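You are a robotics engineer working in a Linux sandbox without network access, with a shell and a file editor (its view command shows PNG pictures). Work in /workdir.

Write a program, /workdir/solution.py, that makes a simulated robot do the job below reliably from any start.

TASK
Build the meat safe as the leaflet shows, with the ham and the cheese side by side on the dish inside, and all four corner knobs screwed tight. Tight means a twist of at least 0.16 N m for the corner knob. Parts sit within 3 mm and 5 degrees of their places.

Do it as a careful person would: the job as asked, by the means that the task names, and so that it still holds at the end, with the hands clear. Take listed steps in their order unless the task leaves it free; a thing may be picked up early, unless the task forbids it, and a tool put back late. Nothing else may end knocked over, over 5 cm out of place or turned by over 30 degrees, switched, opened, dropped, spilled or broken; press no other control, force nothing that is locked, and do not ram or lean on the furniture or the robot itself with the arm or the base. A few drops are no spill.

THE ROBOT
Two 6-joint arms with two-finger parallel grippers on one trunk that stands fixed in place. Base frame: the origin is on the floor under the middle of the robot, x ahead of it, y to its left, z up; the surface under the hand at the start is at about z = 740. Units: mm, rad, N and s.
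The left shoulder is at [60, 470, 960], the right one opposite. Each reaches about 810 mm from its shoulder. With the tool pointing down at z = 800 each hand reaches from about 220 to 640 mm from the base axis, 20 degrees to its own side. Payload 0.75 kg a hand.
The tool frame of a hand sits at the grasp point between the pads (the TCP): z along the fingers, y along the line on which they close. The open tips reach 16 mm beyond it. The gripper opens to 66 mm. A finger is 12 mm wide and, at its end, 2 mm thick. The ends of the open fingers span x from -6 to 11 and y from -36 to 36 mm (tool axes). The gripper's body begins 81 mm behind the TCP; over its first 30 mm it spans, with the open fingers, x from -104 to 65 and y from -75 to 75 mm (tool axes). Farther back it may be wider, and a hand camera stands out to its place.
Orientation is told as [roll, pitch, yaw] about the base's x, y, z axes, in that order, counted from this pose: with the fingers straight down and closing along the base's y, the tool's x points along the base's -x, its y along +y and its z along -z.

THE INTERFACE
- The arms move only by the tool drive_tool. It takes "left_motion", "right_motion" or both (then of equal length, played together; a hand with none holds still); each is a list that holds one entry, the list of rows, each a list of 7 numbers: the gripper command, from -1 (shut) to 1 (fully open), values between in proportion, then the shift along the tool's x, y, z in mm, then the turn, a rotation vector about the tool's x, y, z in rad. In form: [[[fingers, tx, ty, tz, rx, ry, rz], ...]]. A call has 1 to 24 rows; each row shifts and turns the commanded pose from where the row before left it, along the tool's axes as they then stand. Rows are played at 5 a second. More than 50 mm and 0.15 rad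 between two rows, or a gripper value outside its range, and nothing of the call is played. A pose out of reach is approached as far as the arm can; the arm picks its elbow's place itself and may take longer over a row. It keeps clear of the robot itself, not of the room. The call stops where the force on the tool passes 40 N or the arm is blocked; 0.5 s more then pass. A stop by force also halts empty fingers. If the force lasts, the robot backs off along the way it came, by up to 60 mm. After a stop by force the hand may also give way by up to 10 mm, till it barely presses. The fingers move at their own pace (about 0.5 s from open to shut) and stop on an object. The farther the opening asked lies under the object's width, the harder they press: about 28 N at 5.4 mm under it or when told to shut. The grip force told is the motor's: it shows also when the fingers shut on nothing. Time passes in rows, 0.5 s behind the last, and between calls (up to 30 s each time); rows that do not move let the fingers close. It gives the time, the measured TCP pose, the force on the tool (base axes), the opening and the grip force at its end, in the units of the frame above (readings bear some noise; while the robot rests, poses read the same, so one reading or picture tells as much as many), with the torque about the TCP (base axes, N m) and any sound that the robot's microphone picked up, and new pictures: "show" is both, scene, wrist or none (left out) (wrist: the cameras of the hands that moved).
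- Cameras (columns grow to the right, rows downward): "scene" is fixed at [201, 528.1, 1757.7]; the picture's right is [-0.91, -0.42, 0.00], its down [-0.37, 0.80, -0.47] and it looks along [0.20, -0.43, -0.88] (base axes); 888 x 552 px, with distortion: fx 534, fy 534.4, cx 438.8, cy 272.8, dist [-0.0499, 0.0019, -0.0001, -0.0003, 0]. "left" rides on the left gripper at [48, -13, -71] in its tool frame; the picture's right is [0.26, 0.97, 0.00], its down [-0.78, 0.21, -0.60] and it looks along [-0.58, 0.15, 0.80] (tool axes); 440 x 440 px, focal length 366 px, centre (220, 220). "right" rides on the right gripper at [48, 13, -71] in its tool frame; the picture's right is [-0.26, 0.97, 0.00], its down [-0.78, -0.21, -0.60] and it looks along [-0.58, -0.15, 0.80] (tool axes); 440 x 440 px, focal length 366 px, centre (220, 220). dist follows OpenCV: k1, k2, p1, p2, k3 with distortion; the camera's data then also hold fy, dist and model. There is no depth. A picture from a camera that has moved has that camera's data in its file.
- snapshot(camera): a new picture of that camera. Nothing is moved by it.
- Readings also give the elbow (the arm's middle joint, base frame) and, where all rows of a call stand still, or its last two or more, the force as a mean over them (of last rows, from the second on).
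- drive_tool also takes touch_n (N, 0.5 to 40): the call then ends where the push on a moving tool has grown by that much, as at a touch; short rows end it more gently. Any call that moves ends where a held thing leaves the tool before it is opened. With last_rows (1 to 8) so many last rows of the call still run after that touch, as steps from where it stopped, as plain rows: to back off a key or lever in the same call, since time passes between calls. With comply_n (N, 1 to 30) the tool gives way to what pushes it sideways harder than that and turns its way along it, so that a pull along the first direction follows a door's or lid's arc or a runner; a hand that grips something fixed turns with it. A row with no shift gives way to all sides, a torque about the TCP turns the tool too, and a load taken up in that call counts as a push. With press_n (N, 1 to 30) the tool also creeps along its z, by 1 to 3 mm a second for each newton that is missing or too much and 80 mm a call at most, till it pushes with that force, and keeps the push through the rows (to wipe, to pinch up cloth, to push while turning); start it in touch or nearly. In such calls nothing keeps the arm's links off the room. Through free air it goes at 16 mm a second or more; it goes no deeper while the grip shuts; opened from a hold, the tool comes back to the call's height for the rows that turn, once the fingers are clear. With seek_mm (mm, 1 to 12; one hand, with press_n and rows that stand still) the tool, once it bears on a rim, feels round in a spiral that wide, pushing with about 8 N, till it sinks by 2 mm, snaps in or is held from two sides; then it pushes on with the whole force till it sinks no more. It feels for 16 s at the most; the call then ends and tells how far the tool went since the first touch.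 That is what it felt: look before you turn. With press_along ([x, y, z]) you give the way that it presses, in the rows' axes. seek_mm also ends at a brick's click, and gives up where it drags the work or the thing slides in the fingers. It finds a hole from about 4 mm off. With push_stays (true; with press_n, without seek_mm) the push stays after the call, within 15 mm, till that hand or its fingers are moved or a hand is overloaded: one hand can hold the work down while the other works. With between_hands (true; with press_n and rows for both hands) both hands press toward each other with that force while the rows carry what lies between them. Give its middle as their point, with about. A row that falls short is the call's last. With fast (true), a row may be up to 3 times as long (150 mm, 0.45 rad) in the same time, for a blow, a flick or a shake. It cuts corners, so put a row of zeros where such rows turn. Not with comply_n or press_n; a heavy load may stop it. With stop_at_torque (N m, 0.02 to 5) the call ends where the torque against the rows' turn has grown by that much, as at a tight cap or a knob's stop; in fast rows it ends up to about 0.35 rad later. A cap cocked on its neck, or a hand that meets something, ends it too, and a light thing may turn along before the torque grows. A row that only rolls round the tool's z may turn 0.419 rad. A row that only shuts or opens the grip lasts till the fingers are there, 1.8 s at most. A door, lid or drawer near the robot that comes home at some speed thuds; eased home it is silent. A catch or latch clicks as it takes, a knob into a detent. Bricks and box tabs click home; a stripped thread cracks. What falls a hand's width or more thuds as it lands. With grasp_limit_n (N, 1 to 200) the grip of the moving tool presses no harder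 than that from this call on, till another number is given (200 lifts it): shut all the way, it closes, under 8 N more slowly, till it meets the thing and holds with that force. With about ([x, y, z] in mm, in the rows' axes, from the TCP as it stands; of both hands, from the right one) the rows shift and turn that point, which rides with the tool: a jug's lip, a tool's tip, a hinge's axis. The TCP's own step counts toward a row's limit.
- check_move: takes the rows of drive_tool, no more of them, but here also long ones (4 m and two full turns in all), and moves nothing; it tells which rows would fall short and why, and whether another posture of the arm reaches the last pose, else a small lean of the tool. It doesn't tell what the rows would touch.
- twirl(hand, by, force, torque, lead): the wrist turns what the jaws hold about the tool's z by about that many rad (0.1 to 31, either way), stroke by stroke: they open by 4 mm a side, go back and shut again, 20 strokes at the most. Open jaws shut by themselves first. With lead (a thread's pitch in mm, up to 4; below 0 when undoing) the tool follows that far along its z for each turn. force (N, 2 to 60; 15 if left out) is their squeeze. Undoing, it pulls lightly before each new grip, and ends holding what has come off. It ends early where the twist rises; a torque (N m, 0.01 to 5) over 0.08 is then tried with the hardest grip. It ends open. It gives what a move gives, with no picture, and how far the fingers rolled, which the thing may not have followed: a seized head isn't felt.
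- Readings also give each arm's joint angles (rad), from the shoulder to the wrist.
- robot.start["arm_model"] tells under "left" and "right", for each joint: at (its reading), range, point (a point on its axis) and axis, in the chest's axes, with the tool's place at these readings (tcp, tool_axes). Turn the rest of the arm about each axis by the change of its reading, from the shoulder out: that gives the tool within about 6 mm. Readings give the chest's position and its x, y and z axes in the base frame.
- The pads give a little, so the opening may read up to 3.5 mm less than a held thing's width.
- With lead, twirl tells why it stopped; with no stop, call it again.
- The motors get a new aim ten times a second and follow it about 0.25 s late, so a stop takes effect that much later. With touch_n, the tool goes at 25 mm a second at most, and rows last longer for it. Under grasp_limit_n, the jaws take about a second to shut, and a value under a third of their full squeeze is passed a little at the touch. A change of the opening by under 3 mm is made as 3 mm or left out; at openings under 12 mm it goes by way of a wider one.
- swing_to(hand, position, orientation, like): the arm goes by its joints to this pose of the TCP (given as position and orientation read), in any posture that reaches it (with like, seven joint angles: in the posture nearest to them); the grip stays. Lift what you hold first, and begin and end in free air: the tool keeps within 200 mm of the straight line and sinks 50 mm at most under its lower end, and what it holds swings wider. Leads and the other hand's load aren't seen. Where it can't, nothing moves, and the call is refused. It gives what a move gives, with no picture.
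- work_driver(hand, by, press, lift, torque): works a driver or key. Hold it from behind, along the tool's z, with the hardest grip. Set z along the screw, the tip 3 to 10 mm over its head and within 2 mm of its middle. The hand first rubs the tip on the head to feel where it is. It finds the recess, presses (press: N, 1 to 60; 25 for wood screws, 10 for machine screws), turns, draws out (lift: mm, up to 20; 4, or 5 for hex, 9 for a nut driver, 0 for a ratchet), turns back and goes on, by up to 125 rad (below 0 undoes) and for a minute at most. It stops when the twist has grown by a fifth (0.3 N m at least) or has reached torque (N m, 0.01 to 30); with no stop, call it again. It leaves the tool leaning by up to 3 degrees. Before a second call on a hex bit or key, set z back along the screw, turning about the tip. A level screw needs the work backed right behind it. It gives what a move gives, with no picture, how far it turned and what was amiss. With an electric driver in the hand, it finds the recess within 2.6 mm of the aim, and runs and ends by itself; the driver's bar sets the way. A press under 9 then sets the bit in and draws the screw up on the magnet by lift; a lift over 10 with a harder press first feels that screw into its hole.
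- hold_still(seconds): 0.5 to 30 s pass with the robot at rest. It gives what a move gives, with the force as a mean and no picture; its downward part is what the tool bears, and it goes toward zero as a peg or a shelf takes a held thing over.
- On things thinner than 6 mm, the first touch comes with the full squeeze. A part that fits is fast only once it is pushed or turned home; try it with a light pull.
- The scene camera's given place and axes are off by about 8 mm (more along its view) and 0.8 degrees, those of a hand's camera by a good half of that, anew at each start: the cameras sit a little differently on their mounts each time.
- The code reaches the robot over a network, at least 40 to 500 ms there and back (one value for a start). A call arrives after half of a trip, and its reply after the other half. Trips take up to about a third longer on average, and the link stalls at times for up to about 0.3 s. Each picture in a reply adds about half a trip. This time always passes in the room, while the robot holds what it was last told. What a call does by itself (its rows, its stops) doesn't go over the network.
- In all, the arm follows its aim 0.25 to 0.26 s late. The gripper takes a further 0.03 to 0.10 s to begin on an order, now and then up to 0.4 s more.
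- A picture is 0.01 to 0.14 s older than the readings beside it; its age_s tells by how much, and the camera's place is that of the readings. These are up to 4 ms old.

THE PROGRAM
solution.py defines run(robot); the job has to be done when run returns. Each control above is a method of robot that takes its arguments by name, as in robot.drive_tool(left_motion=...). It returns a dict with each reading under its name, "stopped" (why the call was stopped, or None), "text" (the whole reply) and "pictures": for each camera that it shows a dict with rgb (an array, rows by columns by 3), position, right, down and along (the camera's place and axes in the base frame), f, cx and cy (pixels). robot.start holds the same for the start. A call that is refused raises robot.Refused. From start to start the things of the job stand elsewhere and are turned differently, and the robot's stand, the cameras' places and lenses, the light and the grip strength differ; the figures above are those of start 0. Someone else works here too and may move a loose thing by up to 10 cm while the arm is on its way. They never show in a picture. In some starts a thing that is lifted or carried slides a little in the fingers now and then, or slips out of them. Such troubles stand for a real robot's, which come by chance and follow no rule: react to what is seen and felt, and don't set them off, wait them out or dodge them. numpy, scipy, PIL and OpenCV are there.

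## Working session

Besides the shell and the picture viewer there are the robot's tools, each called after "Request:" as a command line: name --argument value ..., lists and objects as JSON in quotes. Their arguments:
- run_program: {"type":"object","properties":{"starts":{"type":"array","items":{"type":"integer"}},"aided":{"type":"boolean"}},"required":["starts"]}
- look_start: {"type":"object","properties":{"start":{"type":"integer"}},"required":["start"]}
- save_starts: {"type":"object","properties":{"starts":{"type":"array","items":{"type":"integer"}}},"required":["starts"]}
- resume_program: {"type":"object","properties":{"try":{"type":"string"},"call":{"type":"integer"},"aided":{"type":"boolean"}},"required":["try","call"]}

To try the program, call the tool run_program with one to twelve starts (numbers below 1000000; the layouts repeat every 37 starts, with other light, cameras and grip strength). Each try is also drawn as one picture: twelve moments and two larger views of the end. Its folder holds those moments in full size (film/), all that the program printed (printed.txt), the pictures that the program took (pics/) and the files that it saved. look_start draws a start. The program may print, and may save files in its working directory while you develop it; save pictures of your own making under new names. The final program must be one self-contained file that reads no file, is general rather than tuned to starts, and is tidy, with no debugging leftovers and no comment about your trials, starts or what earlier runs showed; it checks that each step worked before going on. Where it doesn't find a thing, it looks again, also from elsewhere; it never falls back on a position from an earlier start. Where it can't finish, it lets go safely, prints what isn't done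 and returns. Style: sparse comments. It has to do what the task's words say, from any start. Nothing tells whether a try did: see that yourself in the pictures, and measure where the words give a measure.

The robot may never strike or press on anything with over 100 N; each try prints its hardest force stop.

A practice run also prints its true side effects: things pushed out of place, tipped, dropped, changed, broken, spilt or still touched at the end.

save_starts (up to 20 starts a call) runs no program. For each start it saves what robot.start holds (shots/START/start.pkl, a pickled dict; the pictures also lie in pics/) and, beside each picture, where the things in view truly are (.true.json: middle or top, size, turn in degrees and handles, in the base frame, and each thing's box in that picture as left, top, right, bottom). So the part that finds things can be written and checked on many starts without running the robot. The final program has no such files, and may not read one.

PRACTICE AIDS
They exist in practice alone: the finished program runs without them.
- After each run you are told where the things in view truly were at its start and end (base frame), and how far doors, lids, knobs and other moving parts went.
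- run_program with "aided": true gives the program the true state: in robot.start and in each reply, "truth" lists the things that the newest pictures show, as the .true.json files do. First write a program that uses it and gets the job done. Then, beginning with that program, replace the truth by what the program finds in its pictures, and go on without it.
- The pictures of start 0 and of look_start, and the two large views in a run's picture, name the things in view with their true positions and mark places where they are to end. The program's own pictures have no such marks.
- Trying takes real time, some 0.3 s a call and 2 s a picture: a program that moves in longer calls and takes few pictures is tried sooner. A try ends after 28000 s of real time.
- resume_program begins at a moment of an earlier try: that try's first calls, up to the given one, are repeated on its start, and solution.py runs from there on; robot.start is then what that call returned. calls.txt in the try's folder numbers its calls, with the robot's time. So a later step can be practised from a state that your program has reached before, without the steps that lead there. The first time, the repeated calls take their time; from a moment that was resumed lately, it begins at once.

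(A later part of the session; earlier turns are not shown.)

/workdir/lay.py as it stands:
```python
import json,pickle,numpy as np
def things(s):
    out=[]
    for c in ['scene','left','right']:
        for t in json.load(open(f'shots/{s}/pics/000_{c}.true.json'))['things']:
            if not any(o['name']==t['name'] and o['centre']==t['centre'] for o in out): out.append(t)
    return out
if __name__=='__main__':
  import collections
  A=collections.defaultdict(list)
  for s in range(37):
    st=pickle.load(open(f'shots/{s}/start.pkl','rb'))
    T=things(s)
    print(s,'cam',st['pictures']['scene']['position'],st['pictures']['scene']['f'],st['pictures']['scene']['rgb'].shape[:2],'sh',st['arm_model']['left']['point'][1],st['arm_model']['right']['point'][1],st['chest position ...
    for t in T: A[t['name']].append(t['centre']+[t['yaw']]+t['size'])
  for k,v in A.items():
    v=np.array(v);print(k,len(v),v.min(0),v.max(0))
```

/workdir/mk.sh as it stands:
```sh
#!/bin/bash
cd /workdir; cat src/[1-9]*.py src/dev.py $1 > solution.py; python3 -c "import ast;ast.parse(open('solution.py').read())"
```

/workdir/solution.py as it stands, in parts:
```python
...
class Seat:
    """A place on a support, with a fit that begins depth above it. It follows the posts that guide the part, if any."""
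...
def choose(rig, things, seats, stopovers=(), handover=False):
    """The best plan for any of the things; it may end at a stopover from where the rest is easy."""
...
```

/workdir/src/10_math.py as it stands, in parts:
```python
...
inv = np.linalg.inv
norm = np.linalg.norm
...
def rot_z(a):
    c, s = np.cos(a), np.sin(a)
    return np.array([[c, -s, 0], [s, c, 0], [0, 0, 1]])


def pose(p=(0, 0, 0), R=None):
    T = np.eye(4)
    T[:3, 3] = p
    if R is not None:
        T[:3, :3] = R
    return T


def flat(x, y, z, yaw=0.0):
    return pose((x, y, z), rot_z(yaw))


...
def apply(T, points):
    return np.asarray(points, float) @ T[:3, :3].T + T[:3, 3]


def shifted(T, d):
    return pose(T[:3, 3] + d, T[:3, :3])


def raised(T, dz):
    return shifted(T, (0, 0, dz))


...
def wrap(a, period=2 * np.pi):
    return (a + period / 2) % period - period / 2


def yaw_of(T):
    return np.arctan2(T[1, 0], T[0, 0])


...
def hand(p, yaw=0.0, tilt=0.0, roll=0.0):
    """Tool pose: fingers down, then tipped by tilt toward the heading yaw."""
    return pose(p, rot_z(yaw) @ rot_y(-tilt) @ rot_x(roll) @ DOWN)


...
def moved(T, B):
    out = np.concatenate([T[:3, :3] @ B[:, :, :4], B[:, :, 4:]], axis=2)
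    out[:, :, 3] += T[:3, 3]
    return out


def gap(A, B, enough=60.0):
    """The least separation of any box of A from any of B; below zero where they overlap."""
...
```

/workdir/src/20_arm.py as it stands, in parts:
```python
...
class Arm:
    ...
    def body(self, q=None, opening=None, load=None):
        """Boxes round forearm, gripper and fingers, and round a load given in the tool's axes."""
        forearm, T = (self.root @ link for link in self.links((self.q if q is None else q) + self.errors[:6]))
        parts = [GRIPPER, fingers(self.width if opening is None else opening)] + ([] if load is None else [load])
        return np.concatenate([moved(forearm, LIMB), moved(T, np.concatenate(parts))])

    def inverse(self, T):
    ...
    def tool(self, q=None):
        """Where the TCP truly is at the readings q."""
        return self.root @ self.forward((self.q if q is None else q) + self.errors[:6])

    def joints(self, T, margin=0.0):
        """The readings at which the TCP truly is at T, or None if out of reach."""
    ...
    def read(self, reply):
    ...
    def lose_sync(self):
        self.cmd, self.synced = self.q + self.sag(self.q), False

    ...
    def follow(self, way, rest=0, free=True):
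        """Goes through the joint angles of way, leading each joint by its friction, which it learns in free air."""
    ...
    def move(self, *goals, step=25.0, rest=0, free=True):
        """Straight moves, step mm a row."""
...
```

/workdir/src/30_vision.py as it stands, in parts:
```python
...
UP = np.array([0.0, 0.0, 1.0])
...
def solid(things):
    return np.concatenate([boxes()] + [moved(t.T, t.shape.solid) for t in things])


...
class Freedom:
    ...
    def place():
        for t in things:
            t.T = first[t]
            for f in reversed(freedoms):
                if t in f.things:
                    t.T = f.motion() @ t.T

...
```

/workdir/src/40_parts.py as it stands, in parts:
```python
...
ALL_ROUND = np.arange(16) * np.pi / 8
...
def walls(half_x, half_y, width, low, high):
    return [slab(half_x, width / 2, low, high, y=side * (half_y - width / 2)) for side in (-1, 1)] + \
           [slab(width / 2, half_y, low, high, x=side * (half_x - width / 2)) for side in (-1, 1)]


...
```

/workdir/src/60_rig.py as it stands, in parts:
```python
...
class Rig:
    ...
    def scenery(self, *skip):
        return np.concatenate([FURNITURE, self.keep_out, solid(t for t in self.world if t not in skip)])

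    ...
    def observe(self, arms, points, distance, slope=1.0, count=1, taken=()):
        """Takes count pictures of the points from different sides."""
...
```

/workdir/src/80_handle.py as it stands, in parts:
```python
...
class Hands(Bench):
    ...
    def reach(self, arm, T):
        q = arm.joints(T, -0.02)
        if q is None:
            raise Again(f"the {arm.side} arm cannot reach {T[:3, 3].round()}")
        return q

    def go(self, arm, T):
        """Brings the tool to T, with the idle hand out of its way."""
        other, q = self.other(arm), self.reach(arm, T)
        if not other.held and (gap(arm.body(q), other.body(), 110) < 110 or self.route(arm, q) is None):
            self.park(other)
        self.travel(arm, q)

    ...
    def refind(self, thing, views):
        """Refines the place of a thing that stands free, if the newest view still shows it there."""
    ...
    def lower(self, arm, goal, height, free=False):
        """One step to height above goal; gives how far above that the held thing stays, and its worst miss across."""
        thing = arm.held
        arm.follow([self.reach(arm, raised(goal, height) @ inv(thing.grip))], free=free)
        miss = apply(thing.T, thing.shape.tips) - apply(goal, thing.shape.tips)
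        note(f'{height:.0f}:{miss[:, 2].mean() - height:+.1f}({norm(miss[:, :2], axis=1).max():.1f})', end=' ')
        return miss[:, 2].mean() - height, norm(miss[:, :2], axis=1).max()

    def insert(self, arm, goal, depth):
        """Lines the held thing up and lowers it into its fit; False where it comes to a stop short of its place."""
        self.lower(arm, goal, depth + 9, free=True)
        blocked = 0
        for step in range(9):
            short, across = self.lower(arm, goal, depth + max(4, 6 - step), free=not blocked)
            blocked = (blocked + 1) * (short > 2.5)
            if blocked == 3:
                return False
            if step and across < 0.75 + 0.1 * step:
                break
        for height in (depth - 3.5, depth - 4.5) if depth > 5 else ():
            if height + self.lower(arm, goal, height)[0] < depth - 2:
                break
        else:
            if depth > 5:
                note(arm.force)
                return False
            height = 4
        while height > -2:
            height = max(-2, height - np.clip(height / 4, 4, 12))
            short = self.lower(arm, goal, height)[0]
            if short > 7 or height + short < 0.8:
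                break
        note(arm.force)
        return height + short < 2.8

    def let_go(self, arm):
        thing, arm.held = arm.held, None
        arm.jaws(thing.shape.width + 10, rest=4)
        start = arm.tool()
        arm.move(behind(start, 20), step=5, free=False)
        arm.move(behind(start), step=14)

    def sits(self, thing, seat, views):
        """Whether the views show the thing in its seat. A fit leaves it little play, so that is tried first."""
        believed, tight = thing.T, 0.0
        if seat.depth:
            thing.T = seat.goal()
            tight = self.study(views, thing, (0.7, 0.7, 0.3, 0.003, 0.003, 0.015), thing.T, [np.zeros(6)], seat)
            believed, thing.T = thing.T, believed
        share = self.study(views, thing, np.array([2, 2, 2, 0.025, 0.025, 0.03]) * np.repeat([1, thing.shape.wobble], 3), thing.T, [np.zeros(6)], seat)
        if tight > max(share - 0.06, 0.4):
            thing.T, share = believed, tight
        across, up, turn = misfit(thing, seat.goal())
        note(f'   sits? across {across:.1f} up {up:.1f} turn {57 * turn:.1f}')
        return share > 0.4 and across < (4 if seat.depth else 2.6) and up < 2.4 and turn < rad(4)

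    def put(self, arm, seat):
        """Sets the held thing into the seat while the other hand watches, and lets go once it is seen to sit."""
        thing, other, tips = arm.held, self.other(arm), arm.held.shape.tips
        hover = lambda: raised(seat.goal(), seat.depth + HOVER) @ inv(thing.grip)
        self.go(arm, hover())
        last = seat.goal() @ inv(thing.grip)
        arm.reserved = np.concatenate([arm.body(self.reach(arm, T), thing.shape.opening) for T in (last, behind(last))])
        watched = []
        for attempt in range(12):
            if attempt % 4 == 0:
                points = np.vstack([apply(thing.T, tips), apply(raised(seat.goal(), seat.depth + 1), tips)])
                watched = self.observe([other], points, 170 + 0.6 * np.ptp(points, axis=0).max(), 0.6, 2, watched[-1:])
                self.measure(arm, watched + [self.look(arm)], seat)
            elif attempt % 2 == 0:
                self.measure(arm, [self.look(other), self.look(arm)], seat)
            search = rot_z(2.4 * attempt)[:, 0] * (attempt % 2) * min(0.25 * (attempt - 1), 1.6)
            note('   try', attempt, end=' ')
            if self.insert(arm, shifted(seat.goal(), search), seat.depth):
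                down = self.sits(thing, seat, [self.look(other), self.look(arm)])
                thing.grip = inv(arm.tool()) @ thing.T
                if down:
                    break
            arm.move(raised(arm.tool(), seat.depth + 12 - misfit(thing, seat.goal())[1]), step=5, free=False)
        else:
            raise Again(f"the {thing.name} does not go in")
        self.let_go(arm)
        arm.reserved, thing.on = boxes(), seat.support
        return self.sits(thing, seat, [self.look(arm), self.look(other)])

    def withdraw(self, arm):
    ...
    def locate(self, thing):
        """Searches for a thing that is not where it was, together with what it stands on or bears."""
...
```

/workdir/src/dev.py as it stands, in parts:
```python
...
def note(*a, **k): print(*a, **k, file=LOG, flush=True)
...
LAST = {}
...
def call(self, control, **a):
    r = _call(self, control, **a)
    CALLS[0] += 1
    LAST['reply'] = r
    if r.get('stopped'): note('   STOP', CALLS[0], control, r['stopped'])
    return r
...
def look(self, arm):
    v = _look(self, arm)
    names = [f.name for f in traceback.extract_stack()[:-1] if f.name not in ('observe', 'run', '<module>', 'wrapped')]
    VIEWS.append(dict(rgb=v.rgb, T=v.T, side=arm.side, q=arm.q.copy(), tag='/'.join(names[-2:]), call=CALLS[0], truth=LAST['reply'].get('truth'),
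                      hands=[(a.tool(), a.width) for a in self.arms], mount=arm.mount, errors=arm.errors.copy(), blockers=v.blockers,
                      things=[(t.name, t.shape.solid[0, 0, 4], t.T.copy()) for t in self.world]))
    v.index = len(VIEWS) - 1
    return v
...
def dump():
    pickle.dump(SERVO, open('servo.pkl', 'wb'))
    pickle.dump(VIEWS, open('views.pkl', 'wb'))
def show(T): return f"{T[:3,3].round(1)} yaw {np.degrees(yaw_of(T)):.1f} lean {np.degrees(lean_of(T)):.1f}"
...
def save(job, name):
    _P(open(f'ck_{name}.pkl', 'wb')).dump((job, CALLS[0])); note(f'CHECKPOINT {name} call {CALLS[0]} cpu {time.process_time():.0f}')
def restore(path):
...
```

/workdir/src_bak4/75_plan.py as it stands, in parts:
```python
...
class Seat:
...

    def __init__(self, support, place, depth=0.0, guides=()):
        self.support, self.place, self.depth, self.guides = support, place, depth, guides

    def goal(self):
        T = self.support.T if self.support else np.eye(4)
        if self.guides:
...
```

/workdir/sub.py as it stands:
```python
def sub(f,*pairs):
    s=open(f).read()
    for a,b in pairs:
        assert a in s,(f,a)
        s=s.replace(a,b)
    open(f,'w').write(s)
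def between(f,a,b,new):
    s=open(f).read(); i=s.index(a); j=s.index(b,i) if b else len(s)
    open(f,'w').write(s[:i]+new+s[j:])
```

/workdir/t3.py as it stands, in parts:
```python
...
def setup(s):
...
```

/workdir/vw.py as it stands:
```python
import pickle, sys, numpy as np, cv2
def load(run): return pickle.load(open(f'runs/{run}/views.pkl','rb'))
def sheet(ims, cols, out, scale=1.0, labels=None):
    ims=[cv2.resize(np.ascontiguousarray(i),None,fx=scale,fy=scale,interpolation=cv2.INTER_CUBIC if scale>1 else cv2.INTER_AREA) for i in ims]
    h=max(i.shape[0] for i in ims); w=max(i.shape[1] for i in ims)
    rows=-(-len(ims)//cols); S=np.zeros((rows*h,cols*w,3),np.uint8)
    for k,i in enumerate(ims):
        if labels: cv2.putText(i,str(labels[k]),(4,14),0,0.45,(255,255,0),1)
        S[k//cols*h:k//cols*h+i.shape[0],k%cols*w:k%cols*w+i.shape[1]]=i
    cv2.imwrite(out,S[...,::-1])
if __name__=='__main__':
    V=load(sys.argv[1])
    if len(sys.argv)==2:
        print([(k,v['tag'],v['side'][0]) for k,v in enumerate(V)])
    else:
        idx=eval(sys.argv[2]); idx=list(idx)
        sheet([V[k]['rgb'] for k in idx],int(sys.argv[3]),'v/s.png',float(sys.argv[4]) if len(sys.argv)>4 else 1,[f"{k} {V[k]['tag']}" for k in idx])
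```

View /workdir/v/s.png

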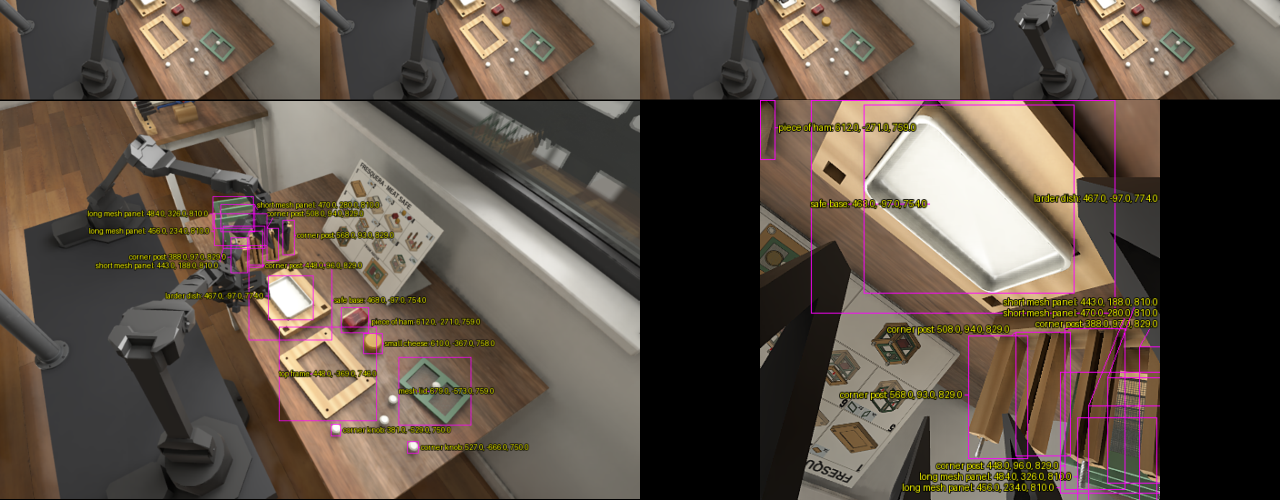

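```bash
cd /workdir; cut -c1-200 runs/030_start15/log.txt | grep -v "refind\|^   study\|^   find\|shut\|orient" | sed -n '/set_dish/,$p' | sed -E 's/ miss \[.*grip/ g/; s/ 1(20|08):.* (15|11):/ .. \2:/' | awk '/^   stroke/{printf "%s",$0; s=1; next} {if(s)printf "\n"; s=0; print}' | tr -s ' ' | cut -c1-330
```

```text
CHECKPOINT set_dish call 199 cpu 85
PLAN ham right 7.2 tilt 40 [ 0. 0. 29.] stopover call 199
 try 0 9:-2.3(2.2) 6:-2.0(0.9) 5:-1.1(1.0) 4:-0.5(0.6) 0:-0.5(1.2) [-2.2 -2.5 0.8]
 sits? across 2.1 up 0.2 turn 1.0
 sits? across 0.9 up 1.4 turn 1.7
PLAN ham left 0.7 tilt 11 [ 0. 0. 29.] call 235
 try 0 9:-1.9(2.0) 6:-1.4(2.5) 5:-1.3(0.9) 4:-0.9(0.9) 0:+0.5(1.0) [ 3.7 -3.5 0.1]
 sits? across 0.9 up -0.1 turn 0.5
 sits? across 1.4 up 0.4 turn 0.8
CHECKPOINT set_ham call 271 cpu 97
PLAN cheese right 0.2 tilt 20 [ 0. 0. 27.] call 271
 try 0 9:+1.4(0.6) 6:+0.7(1.1) 5:+0.3(0.7) 0:+2.1(1.2) -2:+4.1(2.1) [-4. -4.8 2.2]
 sits? across 3.2 up 0.4 turn 0.4
 try 1 9:-3.6(1.5) 6:-0.5(1.6) 5:+1.0(1.2) 4:+1.4(1.0) 4:-2.3(2.2) 4:-1.1(1.0) 0:+0.8(2.2) [-0.3 -0.4 0.3]
 sits? across 0.6 up 0.3 turn 0.3
 sits? across 1.4 up 0.2 turn 0.3
CHECKPOINT set_cheese call 317 cpu 102
PLAN post left 2.4 tilt 40 [ 0. 0. 106.] call 317
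 try 0 23:+1.7(3.2) 20:+3.2(2.8) 19:-1.0(2.2) 18:-0.1(2.2) 18:-2.9(1.2) 18:-1.0(1.6) 18:+3.3(1.8) 18:+2.5(2.8) 18:+1.1(1.8) 18:+1.1(1.1) 10:+5.8(3.8) 10:+6.9(5.1) [ 3.2 -2.7 6.2]
 try 1 23:-3.4(1.1) 20:-0.8(0.5) 19:-1.4(0.9) 18:-0.4(1.1) 18:+4.3(3.1) 18:+4.5(3.0) 18:+4.0(3.6) study post [112, 113] share 0.78 of 224 moved [-0.74 -0.08 -0.35 0.42 1.13 -0.15] base 49/51 [ 
 try 2 23:-2.6(2.2) 20:-1.9(1.4) 19:-2.0(1.0) 18:+3.5(0.8) 10:+6.3(5.2) 10:+7.5(3.7) [-5. 3.6 1.8]
 try 3 23:+2.8(0.9) 20:+3.0(1.1) 19:-2.1(0.5) 10:+6.1(4.6) 10:+7.1(4.6) [ 5.3 -3.8 6.7]
 try 4 23:+1.8(2.2) 20:+0.4(1.4) 19:+1.7(1.0) 18:+0.4(1.0) 18:-0.1(1.1) 18:+1.5(0.8) 10:+1.2(0.8) 6:-1.1(1.1) 2:+1.8(0.9) -2:+2.1(1.1) [-4.1 1.9 2. ]
 sits? across 1.4 up 0.7 turn 0.3
 sits? across 1.1 up 0.4 turn 0.1
CHECKPOINT set_post_2 call 399 cpu 111
PLAN post left 0.1 tilt 11 [ 0. 0. 106.] call 399
 try 0 23:+0.8(0.9) 20:-0.5(2.1) 19:+0.4(1.4) 18:-0.6(0.6) 10:-0.8(0.8) 6:-2.0(1.8) 2:-0.2(0.5) -2:+2.0(0.4) [-0.4 -0.9 5.2]
 sits? across 0.3 up 0.2 turn 0.5
 sits? across 0.4 up 0.2 turn 0.4
CHECKPOINT set_post_3 call 437 cpu 117
PLAN post left 0.7 tilt 11 [ 0. 0. 106.] call 437
 try 0 23:-2.2(0.2) 20:+0.6(0.8) 19:+0.0(0.3) 10:+5.2(1.6) 10:+5.4(2.7) [-2.7 3.8 6.4]
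 try 1 23:+1.0(0.3) 20:-0.3(0.9) 19:-2.3(0.7) 10:+4.6(4.7) 10:+5.7(4.9) [-1.9 2.8 3.9]
 try 2 23:-1.9(1.7) 20:+1.7(1.6) 19:+1.8(1.4) 18:+2.0(1.0) 18:+1.8(0.9) 10:-3.2(1.0) 6:-2.1(0.7) 2:-1.2(0.3) -2:+1.7(0.4) [-1. 1.3 3.5]
 sits? across 0.3 up 0.1 turn 0.1
 sits? across 0.5 up 0.2 turn 0.3
CHECKPOINT set_post_1 call 492 cpu 124
PLAN post left 0.1 tilt 11 [ 0. 0. 106.] call 492
 try 0 23:+1.4(2.2) 20:-0.2(1.2) 19:-0.4(0.6) 10:+5.9(3.8) 10:+6.9(4.1) [-0.8 0.8 12. ]
 try 1 23:+2.6(1.8) 20:+0.7(1.8) 19:-0.5(1.5) 18:-0.8(0.6) 10:+0.3(2.2) 6:+0.5(2.1) 2:+1.0(2.1) -2:+2.1(1.9) [0. 0.4 7.7]
 sits? across 0.4 up 0.3 turn 0.7
 sits? across 0.3 up 0.2 turn 0.2
CHECKPOINT set_post_0 call 536 cpu 137
PLAN panel left 2.1 tilt 28 [ 26. 0. 118.] call 536
 try 0 133:+1.7(2.4) 130:+1.7(3.4) 129:+2.8(0.9) 128:-1.8(0.7) .. 15:
 sits? across 0.7 up -0.0 turn 0.3
 sits? across 0.2 up 0.1 turn 0.0
CHECKPOINT set_panel_3 call 584 cpu 146
PLAN panel left 6.5 tilt 40 [-39. 0. 118.] handover call 584
 try 0 133:-3.2(1.6) 130:+1.0(1.0) 129:+0.3(0.4) .. 11:+
 sits? across 0.3 up 0.2 turn 0.9
 sits? across 0.4 up -0.1 turn 0.4
CHECKPOINT set_panel_2 call 653 cpu 158
PLAN panel left 0.0 tilt 0 [ 0. 0. 118.] call 653
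 try 0 133:-0.7(1.7) 130:+0.6(0.7) 129:+1.3(0.8) .. 11:+
 sits? across 0.9 up -0.3 turn 0.2
 sits? across 0.5 up -0.5 turn 0.2
CHECKPOINT set_panel_0 call 703 cpu 163
PLAN panel left 0.1 tilt 0 [-13. 0. 118.] call 703
 try 0 133:-3.4(3.9) 130:-0.8(0.7) 129:+0.3(1.1) 128:-1.3(1.6) 128:-1.2(2.4) 128:-0.9(1.5) 128:-0.9(0.8) 120:-1.4(1.1) 108:-2.6(1.9) 96:+0.6(1.3) 84:+0.9(0.6) 72:+1.8(0.8) 60:+1.4(0.9) 48:+0.9(0.6) 
 sits? across 0.5 up 0.2 turn 0.3
 sits? across 0.5 up 0.0 turn 0.2
CHECKPOINT set_panel_1 call 758 cpu 168
PLAN top frame right 1.0 tilt 20 [ 0. -71.3 7. ] call 758
 try 0 33:-0.6(2.9) 30:-1.6(4.0) 29:-1.8(3.7) 28:-2.7(0.5) 20:-2.3(1.5) 15:-1.1(1.6) 11:-0.6(1.0) 7:-0.3(0.5) 3:-1.3(0.5) -1:+1.3(0.7) [1.7 2.8 2.3]
 sits? across 0.5 up 0.5 turn 0.1
 sits? across 1.3 up 0.5 turn 0.1
CHECKPOINT set_frame call 799 cpu 173
PLAN knob right 4.4 tilt 11 [-2.77 -1.15 21.5 ] stopover call 799
 try 0 9:+0.1(0.8) 6:-0.8(0.3) 5:-2.9(0.7) 0:+0.5(0.8) [2.5 3.9 5.8]
 sits? across 0.8 up 0.5 turn 0.3
 sits? across 0.9 up 0.4 turn 0.3
PLAN knob left 0.4 tilt 11 [ 2.77 1.15 21.5 ] call 833
 try 0 15:+4.1(2.4) 12:+0.5(1.2) 11:+0.4(1.2) 10:+0.4(0.2) 3:+1.6(1.9) 2:-1.0(1.2) -2:+2.9(1.5) [ 3.3 -1.7 4.2]
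 sits? across 0.6 up 0.5 turn 0.0
 sits? across 0.1 up 0.5 turn 0.0
SWEEP left 0.0 5.6 call 872
 stroke [0.06] g 33.3 stroke [0.03] g 33.0 stroke [0.08] g 32.7 stroke [0.06] g 32.9 stroke [0.06] g 32.6 stroke [0.08] g 33.0 stroke [0.06 0.08 0.06 0.05 0.06 0.03 0.04 0.11 0.11 0.09 0.08 0.08 0.12 0.1 0.18 0.19 0.22 0.31 0.34] g 32.7
 twist 0.265 gap 0.24
CHECKPOINT set_knob_3 call 953 cpu 197
PLAN knob right 0.7 tilt 20 [ 1.15 2.77 21.5 ] call 953
 try 0 15:+3.8(0.9) 12:+2.2(0.5) 11:+2.6(0.6) 3:+2.0(0.7) 2:+1.1(0.3) -2:+2.1(0.6) [3.2 1. 6.4]
 sits? across 0.1 up 0.3 turn 0.0
 sits? across 1.0 up 0.3 turn 0.0
SWEEP right 0.3 2.4 call 991
 stroke [0.06] g 33.5 stroke [0.04] g 33.2 stroke [0.01] g 32.9 stroke [0.09] g 32.6 stroke [0.09] g 33.1 stroke [0.08] g 32.8 stroke [0.11] g 33.2 stroke [0.06] g 33.2 stroke [0.06] g 32.8 stroke [0.05] g 33.2 stroke [0.1] g 32.8 stroke [0.04] g 33.4 stroke [0.07] g 33.0 stroke [0.03] g 33.2 stroke [0.06 0.06 0.06 0.03 0.04 0.0
 twist 0.26 gap 0.19
CHECKPOINT set_knob_2 call 1097 cpu 204
PLAN knob right 1.9 tilt 40 [-2.12 2.12 21.5 ] call 1097
 try 0 15:+0.6(2.5) 12:-0.9(3.0) 11:-0.1(2.0) 10:-1.2(1.2) 10:-1.6(0.9) 3:-1.9(0.2) -1:+2.0(0.1) [0.8 1.1 1. ]
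 sits? across 0.3 up 0.6 turn 0.0
 sits? across 0.6 up 0.6 turn 0.0
SWEEP left 0.0 5.6 call 1137
 stroke [0.08] g 32.6 stroke [0.07] g 32.7 stroke [0.06] g 32.7 stroke [0.08] g 33.0 stroke [0.05] g 33.1 stroke [0.05] g 32.9 stroke [0.06 0.08 0.09 0.09 0.05 0.04 0.07 0.09 0.1 0.12 0.18 0.21 0.17 0.2 0.17 0.2 ] g 33.0
 twist 0.135 gap 0.22
SWEEP left 0.0 5.6 call 1217
 stroke [0.18 0.25 0.22 0.25 0.24 0.31] g 33.7
 twist 0.22 gap 0.08
CHECKPOINT set_knob_0 call 1238 cpu 216
PLAN knob right 0.3 tilt 0 [-2.12 2.12 21.5 ] call 1238
 try 0 15:+0.7(0.8) 12:+2.2(1.6) 11:+1.3(1.0) 10:-0.5(0.6) 3:+1.8(0.5) 2:+1.8(0.4) -2:+2.1(0.7) [0.6 1.7 4.9]
 sits? across 0.5 up 0.2 turn 0.0
 sits? across 0.2 up 0.1 turn 0.0
SWEEP right 0.0 5.6 call 1275
 stroke [0.09] g 33.3 stroke [0.07] g 32.9 stroke [0.07] g 33.0 stroke [0.03] g 32.8 stroke [0.05] g 32.9 stroke [0.05] g 33.4 stroke [0.04 0.07 0.05 0.05 0.07 0.08 0.08 0.04 0.05 0.02 0.09 0.08 0.12 0.19 0.22 0.26 0.22 0.31 0.36] g 32.9
 twist 0.27 gap 0.07
CHECKPOINT set_knob_1 call 1357 cpu 223
PLAN lid right 5.2 tilt 46 [-3.89 5.82 32. ] call 1357
 try 0 15:+0.7(2.9) 12:-0.4(1.6) 11:-0.8(2.4) 10:-0.4(2.1) 10:-2.7(2.0) 10:-2.0(1.0) 2:+1.0(1.8) -2:+2.2(1.7) [-1.6 -4. 1.4]
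 sits? across 1.2 up 0.1 turn 0.5
 sits? across 0.6 up -0.7 turn 0.4
CHECKPOINT set_lid call 1397 cpu 234
```

```bash
cd /workdir; python3 - <<'E'
from sub import *
sub('src/75_plan.py',
('''    def __init__(self, support, place, depth=0.0, guides=()):
        self.support, self.place, self.depth, self.guides = support, place, depth, guides
''','''    def __init__(self, support, place, depth=0.0, guides=()):
        self.support, self.place, self.depth, self.guides = support, place, depth, guides
        self.shallow = 0 < depth < 5
        self.height_limit = min(depth * 0.43, 2.4) if depth else 4.5
'''))
between('src/80_handle.py','    def insert(self, arm, goal, depth):','    def let_go(self, arm):','''    def line_up(self, arm, goal, depth):
        """Brings the held thing to just above its fit; False if something is in the way."""
        self.lower(arm, goal, depth + 9, free=True)
        blocked = 0
        for step in range(9):
            short, across = self.lower(arm, goal, depth + max(4, 6 - step), free=not blocked)
            blocked = (blocked + 1) * (short > 2.5)
            if blocked == 3 or step and across < 0.75 + 0.1 * step:
                break
        return blocked < 3

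    def insert(self, arm, goal, depth):
        """Lowers the held thing into its fit; False where it comes to a stop short of its place."""
        if not self.line_up(arm, goal, depth):
            return False
        for height in (depth - 3.5, depth - 4.5) if depth else ():
            if height + self.lower(arm, goal, height)[0] < depth - 2:
                break
        else:
            if depth:
                note(arm.force)
                return False
            height = 4
        while height > -2:
            height = max(-2, height - np.clip(height / 4, 4, 12))
            short = self.lower(arm, goal, height)[0]
            if short > 7 or height + short < 0.8:
                break
        note(arm.force)
        return height + short < (2.8 if depth else 4.5)

    def slide_in(self, arm, goal, depth):
        """For a shallow recess: dips a corner by the hand into it and draws that corner against the walls."""
        grip = inv(arm.held.grip)[:2, 3]
        corner = np.where(np.abs(grip) > 12, np.sign(grip), self.rng.choice((-1, 1)))
        way = lambda far: goal @ pose((*far * corner, 0))
        if not self.line_up(arm, way(-2.2), depth):
            return False
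        for far in np.arange(-2.2, 8.5, 1.3):
            self.lower(arm, way(far), 0)
            if (apply(inv(goal), arm.held.T[:3, 3])[:2] * corner).min() > 0.4:
                break
        note(arm.force)
        return True

''')
sub('src/80_handle.py',
('''        """Whether the views show the thing in its seat. A fit leaves it little play, so that is tried first."""
        believed, tight = thing.T, 0.0
        if seat.depth:
''','''        """Whether the views show the thing in its seat. A deep fit leaves it little play, so that is tried first."""
        believed, tight = thing.T, 0.0
        if seat.depth and not seat.shallow:
'''),
("and up < 2.4 and turn","and up < seat.height_limit and turn"),
('''            if self.insert(arm, shifted(seat.goal(), search), seat.depth):
''','''            if seat.shallow:
                if self.slide_in(arm, seat.goal(), seat.depth):
                    break
            elif self.insert(arm, shifted(seat.goal(), search), seat.depth):
'''),
('''        return self.sits(thing, seat, [self.look(arm), self.look(other)])
''','''        views = [self.look(arm), self.look(other)]
        if seat.shallow:
            views += self.observe(self.arms, apply(raised(thing.T, 18), tips), 260, 0.55, 2, views)
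        return self.sits(thing, seat, views)
'''))
E
grep CHECKPOINT runs/030_start17/log.txt; cat t3.py; sed -n 1,30p exp11.py
```

```text
CHECKPOINT survey call 93 cpu 73
CHECKPOINT set_dish call 222 cpu 81
from off import *
from lay import things
import time
def setup(s):
    j=Job(FakeRobot(s)); T=things(s); g=lambda n:[t for t in T if n in t['name']]
    P=lambda t,z:flat(t['centre'][0],t['centre'][1],z,rad(t['yaw']))
    j.base.T=P(g('safe base')[0],768.6)
    if j.base.T[1,0]<0: j.base.T=j.base.T@flat(0,0,0,np.pi)
    j.world=[j.base]
    for th,n,z in ((j.dish,'dish',740),(j.ham,'ham',740),(j.cheese,'cheese',740),(j.frame,'frame',752),(j.lid,'lid',746)):
        th.T=P(g(n)[0],z); j.world.append(th)
    posts=sorted(g('corner post'),key=lambda t:t['centre'][0])
    for th,t in zip(j.posts,posts): th.T=P(t,762); j.world.append(th)
    pn=sorted(g('panel'),key=lambda t:t['centre'][1])
    for th,t in zip(j.panels,pn): th.T=P(t,748); j.world.append(th)
    d=j.posts[-1].T[:3,3]-j.posts[0].T[:3,3]
    j.post_rack.shape=rack_shape(115,25,RACK_TOP); j.post_rack.T=flat(*np.mean([p.T[:2,3] for p in j.posts],0),740,np.arctan2(d[1],d[0]))
    j.panel_rack.T=flat(*np.mean([p.T[:2,3] for p in j.panels],0),740,yaw_of(j.panels[0].T)); j.world+=[j.post_rack,j.panel_rack]
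    x,y=j.base.T[:2,3]
    j.keep_out = moved(pose((x+305,y, TABLE), rot_y(-np.pi / 4)), boxes(((0, -215, -200), (400, 215, 0))))
    for arm in j.arms:
        side = np.sign(arm.shoulder[1]); arm.q=arm.joints(hand((290, 430 * side, 1090), -0.2 * side))
    return j
def desc(p):
    if not p.arm: return '--NONE--'
    tl=lambda G:np.degrees(np.arccos(-G[2,2]))*(1 if G[2,0]<=0 else -1)
    return f"{p.arm.side[0]}{tl(p.grasp.pose):+03.0f}"+('L' if not np.allclose(p.grasp.pose,p.grasp.entry) else '')+(f">{tl(p.second.pose):+03.0f}" if p.meeting is not None else '')+f" {p.cost:3.1f}"
def fake_install(j,out):
    def install(things,seats,stopovers=lambda:(),handover=False):
        txt=''
        for _ in range(3):
            p=choose(j,things,seats,stopovers(),handover); txt+=desc(p); th=p.thing or things[0]
            if not p.arm: txt+=f"{th.name}{[round(norm(th.T[:2,3]-a.shoulder[:2])) for a in j.arms]}y{np.degrees(yaw_of(th.T)):.0f}"
            seat=p.seat or seats[0]; th.T=seat.goal(); th.on=seat.support; things=[th]
            if seat in seats: break
            txt+='+'
        out.append(txt); return th
    j.install=install
if __name__=='__main__':
  for s in eval(sys.argv[1]):
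    j=setup(s); t0=time.time(); out=[]; fake_install(j,out)
    j.set_dish(); j.set_ham(); j.set_cheese()
    if len(sys.argv)>2:
        for k in (2,3,1,0): j.set_post(k)
        for k in (3,2,0,1): j.set_panel(k)
        j.set_frame()
    print(f'{s:2d}',j.base.T[:2,3],'|'.join(out),f'{time.time()-t0:.0f}s',flush=True)

def run(robot):
    LAST['robot'] = robot
    self = job = restore('/workdir/runs/019_start25/ck_set_frame.pkl')
    try:
        job.call('hold_still', seconds=0.5)
        for a in job.arms: a.lose_sync()
        import json
        listed = [t['centre'] for c in ('scene', 'left', 'right') for t in json.load(open(f'/workdir/shots/25/pics/000_{c}.true.json'))['things'] if 'knob' in t['name']]
        knob = min(job.knobs, key=lambda k: norm(k.T[:2, 3] - listed[0][:2]))
        post = job.corners[3]
        seats = [Seat(self.base, flat(*CORNERS[3], POST_HEIGHT + BOARD + THREAD, a), STUD - BOARD - THREAD, [post]) for a in ALL_ROUND]
        job.install([knob], seats)
        save(job, 'on')
        orbit_test(job, knob, [job.right])
    except Failed as e: print('FAILED', e); traceback.print_exc()
    finally: dump()

def orbit_test(self, knob, arms):
    def truth():
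        return [(t['centre'], t['yaw']) for t in LAST['reply'].get('truth', []) if ('knob' in t['name'] and norm(np.array(t['centre'][:2]) - knob.T[:2, 3]) < 30) or 'safe base' in t['name']]
    w = self.sweep(knob, arms); arm = w.arm
    note(w)
    arm.opening = knob.shape.opening
    self.park(self.other(arm))
    mid = (w.first + w.last) / 2
    self.go(arm, on_knob(knob.T[:3, 3], mid, w.tilt) @ pose((0, 0, -34)))
    fit([self.look(arm)], [resting([knob], 1.5, 0, height=0.05)], self.world, FINE)
    arm.move(on_knob(knob.T[:3, 3], mid, w.tilt), step=6)
    at, total = mid, 0
```

```bash
cd /workdir; cat > exp13.py <<'E'

def truth_of(name):
    t = LAST['reply'].get('truth') or []
    return next(((x['centre'], x['yaw'], x['tilt']) for x in t if name in x['name']), None)

def hauls(self, thing):
    arm = min(self.arms, key=lambda a: norm(a.shoulder - thing.T[:3, 3]))
    ahead = np.arctan2(*(thing.T[:3, 3] - arm.shoulder)[1::-1])
    turn = -np.clip(wrap(yaw_of(thing.T) + np.pi / 2 - ahead, np.pi), -0.5, 0.5)
    back, obstacles = -rot_z(ahead)[:, 0], self.scenery(thing)
    for far, tilt in itertools.product((35, 20, 5), (0.6, 0.7, 0.8, 0.9)):
        touch = inv(thing.T) @ hand(thing.T[:3, 3] + 38 * UP + 5 * back, ahead - turn / 2, tilt) @ pose((-6, 0, -16))
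        way = [shifted(thing.T, t * far * back) @ flat(0, 0, 0, t * turn) for t in np.linspace(0, 1, 12)]
        postures = [arm.joints(raised(T @ touch, z), 0.05) for T in way for z in (-5, 15)]
        if all(q is not None and gap(arm.body(q, 40), obstacles) > 4 for q in postures) and min(gap(moved(T, thing.shape.solid), solid(t for t in self.world if t is not thing)) for T in way) > 4:
            note('haul', far, tilt, turn)
            return arm, touch, [inv(thing.T) @ T for T in way]

def run(robot):
    LAST['robot'] = robot
    self = job = restore('/workdir/runs/030_start17/ck_set_dish.pkl')
    try:
        job.call('hold_still', seconds=0.5)
        for a in job.arms: a.lose_sync()
        thing = job.ham
        for depth in (2.5, 4, 4):
            arm, touch, way = hauls(job, thing)
            arm.opening = 36
            job.go(arm, raised(thing.T @ touch, 25))
            job.refind(thing, [job.look(arm)])
            note('before', truth_of('ham'), show(thing.T))
            start = thing.T
            for z in np.r_[16, 12, 9, 7, np.arange(5, -depth - 0.1, -1.5), -depth]:
                arm.follow([job.reach(arm, raised(start @ touch, z))], free=z > 4)
                note('  down', z, (arm.tool() - start @ touch)[:3, 3], arm.force)
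            for M in way[1:]:
                arm.follow([job.reach(arm, raised(start @ M @ touch, -depth))], free=False)
                note('  drag', (arm.tool() - start @ M @ touch)[:3, 3], arm.force)
            arm.move(raised(arm.tool(), 20), step=5, free=False)
            thing.T = start @ way[-1]
            v = job.look(arm)
            note('after', truth_of('ham'), 'meant', show(thing.T))
            job.locate(thing)
            p = choose(job, [thing], [Seat(job.base, flat(x, 0, 0, a)) for x in (35, -35, -15) for a in ALL_ROUND[::2]])
            note('plan', p.arm and (p.arm.side, p.cost))
            save(job, f'h{depth}')
    except Failed as e: print('FAILED', e); traceback.print_exc()
    finally: dump()
E
./mk.sh exp13.py
```

```text
(no output)
```

Request:
resume_program --try "030_start17" --call 222 --aided true

```text
start 17: the program crashed; ended at 441 s after 1 calls; force stops 0; side effects: none; picture: runs/032_start17/film.png
truly, at the start (base frame, mm): safe base middle [431.0, 105.0, 754.0], turned -83.0 degrees; larder dish middle [629.0, 106.0, 749.0], turned -87.0 degrees; piece of ham middle [662.0, -39.0, 759.0], turned 16.0 degrees; small cheese middle [571.0, -80.0, 758.0], turned -86.0 degrees; corner post middle [455.0, 300.0, 829.0], turned -87.0 degrees; corner post middle [515.0, 303.0, 829.0], turned -177.0 degrees; corner post middle [575.0, 306.0, 829.0], turned -87.0 degrees; corner post middle [635.0, 309.0, 829.0], turned 3.0 degrees; long mesh panel middle [491.0, 538.0, 810.0], turned -4.0 degrees; short mesh panel middle [488.0, 490.0, 810.0], turned -4.0 degrees; long mesh panel middle [484.0, 442.0, 810.0], turned -4.0 degrees; short mesh panel middle [480.0, 394.0, 810.0], turned -4.0 degrees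; top frame middle [422.0, -167.0, 746.0], turned -96.0 degrees; mesh lid middle [708.0, -283.0, 759.0], turned -110.0 degrees; corner knob middle [440.0, -382.0, 750.0], turned 160.0 degrees; corner knob middle [411.0, -457.0, 750.0], turned -32.0 degrees
truly, at the end (base frame, mm): safe base middle [431.0, 105.0, 754.0], turned -84.0 degrees; larder dish middle [430.0, 105.0, 774.0], turned 96.0 degrees; piece of ham middle [662.0, -39.0, 759.0], turned 16.0 degrees; small cheese middle [571.0, -80.0, 758.0], turned -86.0 degrees; corner post middle [455.0, 300.0, 829.0], turned -87.0 degrees; corner post middle [515.0, 303.0, 829.0], turned -177.0 degrees; corner post middle [575.0, 306.0, 829.0], turned -87.0 degrees; corner post middle [635.0, 309.0, 829.0], turned 3.0 degrees; long mesh panel middle [491.0, 538.0, 810.0], turned -4.0 degrees; short mesh panel middle [488.0, 490.0, 810.0], turned -4.0 degrees; long mesh panel middle [484.0, 442.0, 810.0], turned -4.0 degrees; short mesh panel middle [480.0, 394.0, 810.0], turned -4.0 degrees; top frame middle [422.0, -167.0, 746.0], turned -96.0 degrees; mesh lid middle [708.0, -283.0, 759.0], turned -110.0 degrees; post block middle [545.0, 305.0, 752.0], turned -87.0 degrees; meat safe leaflet middle [825.0, 56.0, 873.0], turned -90.0 degrees
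Traceback (most recent call last):
  File "solution.py", line 1882, in run
    arm, touch, way = hauls(job, thing)
    ^^^^^^^^^^^^^^^
TypeError: cannot unpack non-iterable NoneType object
```

```bash
cd /workdir; cat > e5.py <<'E'
from off import *
self=j=restore('runs/030_start17/ck_set_dish.pkl'); thing=j.ham
print(show(thing.T))
arm = min(self.arms, key=lambda a: norm(a.shoulder - thing.T[:3, 3]))
ahead = np.arctan2(*(thing.T[:3, 3] - arm.shoulder)[1::-1])
turn = -np.clip(wrap(yaw_of(thing.T) + np.pi / 2 - ahead, np.pi), -0.5, 0.5)
back, obstacles = -rot_z(ahead)[:, 0], self.scenery(thing)
print(arm.side,ahead,turn,arm.errors)
for far, tilt in itertools.product((35, 5), (0.6, 0.7, 0.8, 0.9,1.0,1.1)):
    touch = inv(thing.T) @ hand(thing.T[:3, 3] + 38 * UP + 5 * back, ahead - turn / 2, tilt) @ pose((-6, 0, -16))
    way = [shifted(thing.T, t * far * back) @ flat(0, 0, 0, t * turn) for t in np.linspace(0, 1, 4)]
    P = [arm.joints(raised(T @ touch, z), 0.05) for T in way for z in (-5, 15)]
    print(far,tilt,[None if q is None else round(gap(arm.body(q,40),obstacles)) for q in P], arm.inverse(arm.unroot@way[0]@touch), round(min(gap(moved(T, thing.shape.solid), solid(t for t in self.world if t is not thing)) for T in way)))
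E
python3 e5.py
```

```text
[668.2 -36.  740. ] yaw 16.2 lean 0.0
right 0.6198350069416888 -0.5 [-0.03 -0.01 -0.01  0.1   0.02 -0.03  1.14 -0.77 -0.96 -0.   -0.   -0.    6.02 -2.64 -1.69  0.    0.01]
35 0.6 [None, None, None, None, None, None, 11, 27] None 3
35 0.7 [None, None, None, 34, 15, 28, 9, 26] None 3
35 0.8 [None, 28, 8, 28, 8, 27, 7, 24] [ 0.57  1.22  0.59  0.39  0.59 -0.55] 3
35 0.9 [-2, 18, None, None, None, None, 2, 18] [ 0.56  1.16  0.77  0.64  0.41 -0.8 ] 3
35 1.0 [-11, 9, None, None, None, None, -3, 9] [ 0.55  1.13  0.88  1.08  0.3  -1.24] 3
35 1.1 [None, None, None, None, None, None, -8, 1] [ 0.54  1.13  0.96  1.67  0.29 -1.83] 3
5 0.6 [None, None, None, None, None, None, None, None] None 28
5 0.7 [None, None, None, None, None, None, None, None] None 28
5 0.8 [None, 28, 8, 28, 8, 28, None, 28] [ 0.57  1.22  0.59  0.39  0.59 -0.55] 28
5 0.9 [-2, 18, None, 18, None, 18, -2, 18] [ 0.56  1.16  0.77  0.64  0.41 -0.8 ] 28
5 1.0 [-11, 9, None, None, None, None, -11, 9] [ 0.55  1.13  0.88  1.08  0.3  -1.24] 28
5 1.1 [None, None, None, None, None, None, -21, -1] [ 0.54  1.13  0.96  1.67  0.29 -1.83] 28
```

```bash
cd /workdir; sed -i 's/38 \* UP + 5 \* back/38 * UP + 11 * back/; s/itertools.product((35, 20, 5), (0.6, 0.7, 0.8, 0.9))/itertools.product((30, 18, 5), np.arange(0.6, 0.96, 0.05))/; s/raised(T @ touch, z), 0.05)/raised(T @ touch, z), 0.02)/' exp13.py; cat > e5.py <<'E'
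from off import *
exec(open('exp13.py').read())
j=restore('runs/030_start17/ck_set_dish.pkl'); print(hauls(j,j.ham) is None)
from t3 import setup
j=setup(31); print(hauls(j,j.ham) is None)
E
python3 e5.py; ./mk.sh exp13.py
```

```text
haul 30 0.8000000000000002 -0.5
False
haul 30 0.65 -0.5
False
```

Request:
resume_program --try "030_start17" --call 222 --aided true

```text
start 17: the program ran to its end; ended at 571 s after 103 calls; force stops 0; side effects: none; picture: runs/033_start17/film.png
truly, at the start (base frame, mm): safe base middle [431.0, 105.0, 754.0], turned -83.0 degrees; larder dish middle [629.0, 106.0, 749.0], turned -87.0 degrees; piece of ham middle [662.0, -39.0, 759.0], turned 16.0 degrees; small cheese middle [571.0, -80.0, 758.0], turned -86.0 degrees; corner post middle [455.0, 300.0, 829.0], turned -87.0 degrees; corner post middle [515.0, 303.0, 829.0], turned -177.0 degrees; corner post middle [575.0, 306.0, 829.0], turned -87.0 degrees; corner post middle [635.0, 309.0, 829.0], turned 3.0 degrees; long mesh panel middle [491.0, 538.0, 810.0], turned -4.0 degrees; short mesh panel middle [488.0, 490.0, 810.0], turned -4.0 degrees; long mesh panel middle [484.0, 442.0, 810.0], turned -4.0 degrees; short mesh panel middle [480.0, 394.0, 810.0], turned -4.0 degrees; top frame middle [422.0, -167.0, 746.0], turned -96.0 degrees; mesh lid middle [708.0, -283.0, 759.0], turned -110.0 degrees; corner knob middle [440.0, -382.0, 750.0], turned 160.0 degrees; corner knob middle [411.0, -457.0, 750.0], turned -32.0 degrees
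truly, at the end (base frame, mm): safe base middle [431.0, 105.0, 754.0], turned -84.0 degrees; larder dish middle [430.0, 105.0, 774.0], turned 96.0 degrees; piece of ham middle [661.0, -39.0, 759.0], turned 16.0 degrees; small cheese middle [571.0, -80.0, 758.0], turned -86.0 degrees; corner post middle [455.0, 300.0, 829.0], turned -87.0 degrees; corner post middle [515.0, 303.0, 829.0], turned -177.0 degrees; corner post middle [575.0, 306.0, 829.0], turned -87.0 degrees; corner post middle [635.0, 309.0, 829.0], turned 3.0 degrees; long mesh panel middle [491.0, 538.0, 810.0], turned -4.0 degrees; short mesh panel middle [488.0, 490.0, 810.0], turned -4.0 degrees; long mesh panel middle [484.0, 442.0, 810.0], turned -4.0 degrees; short mesh panel middle [480.0, 394.0, 810.0], turned -4.0 degrees; top frame middle [422.0, -167.0, 746.0], turned -96.0 degrees; mesh lid middle [708.0, -283.0, 759.0], turned -110.0 degrees; corner knob middle [440.0, -382.0, 750.0], turned 160.0 degrees; corner knob middle [411.0, -457.0, 750.0], turned -32.0 degrees
```

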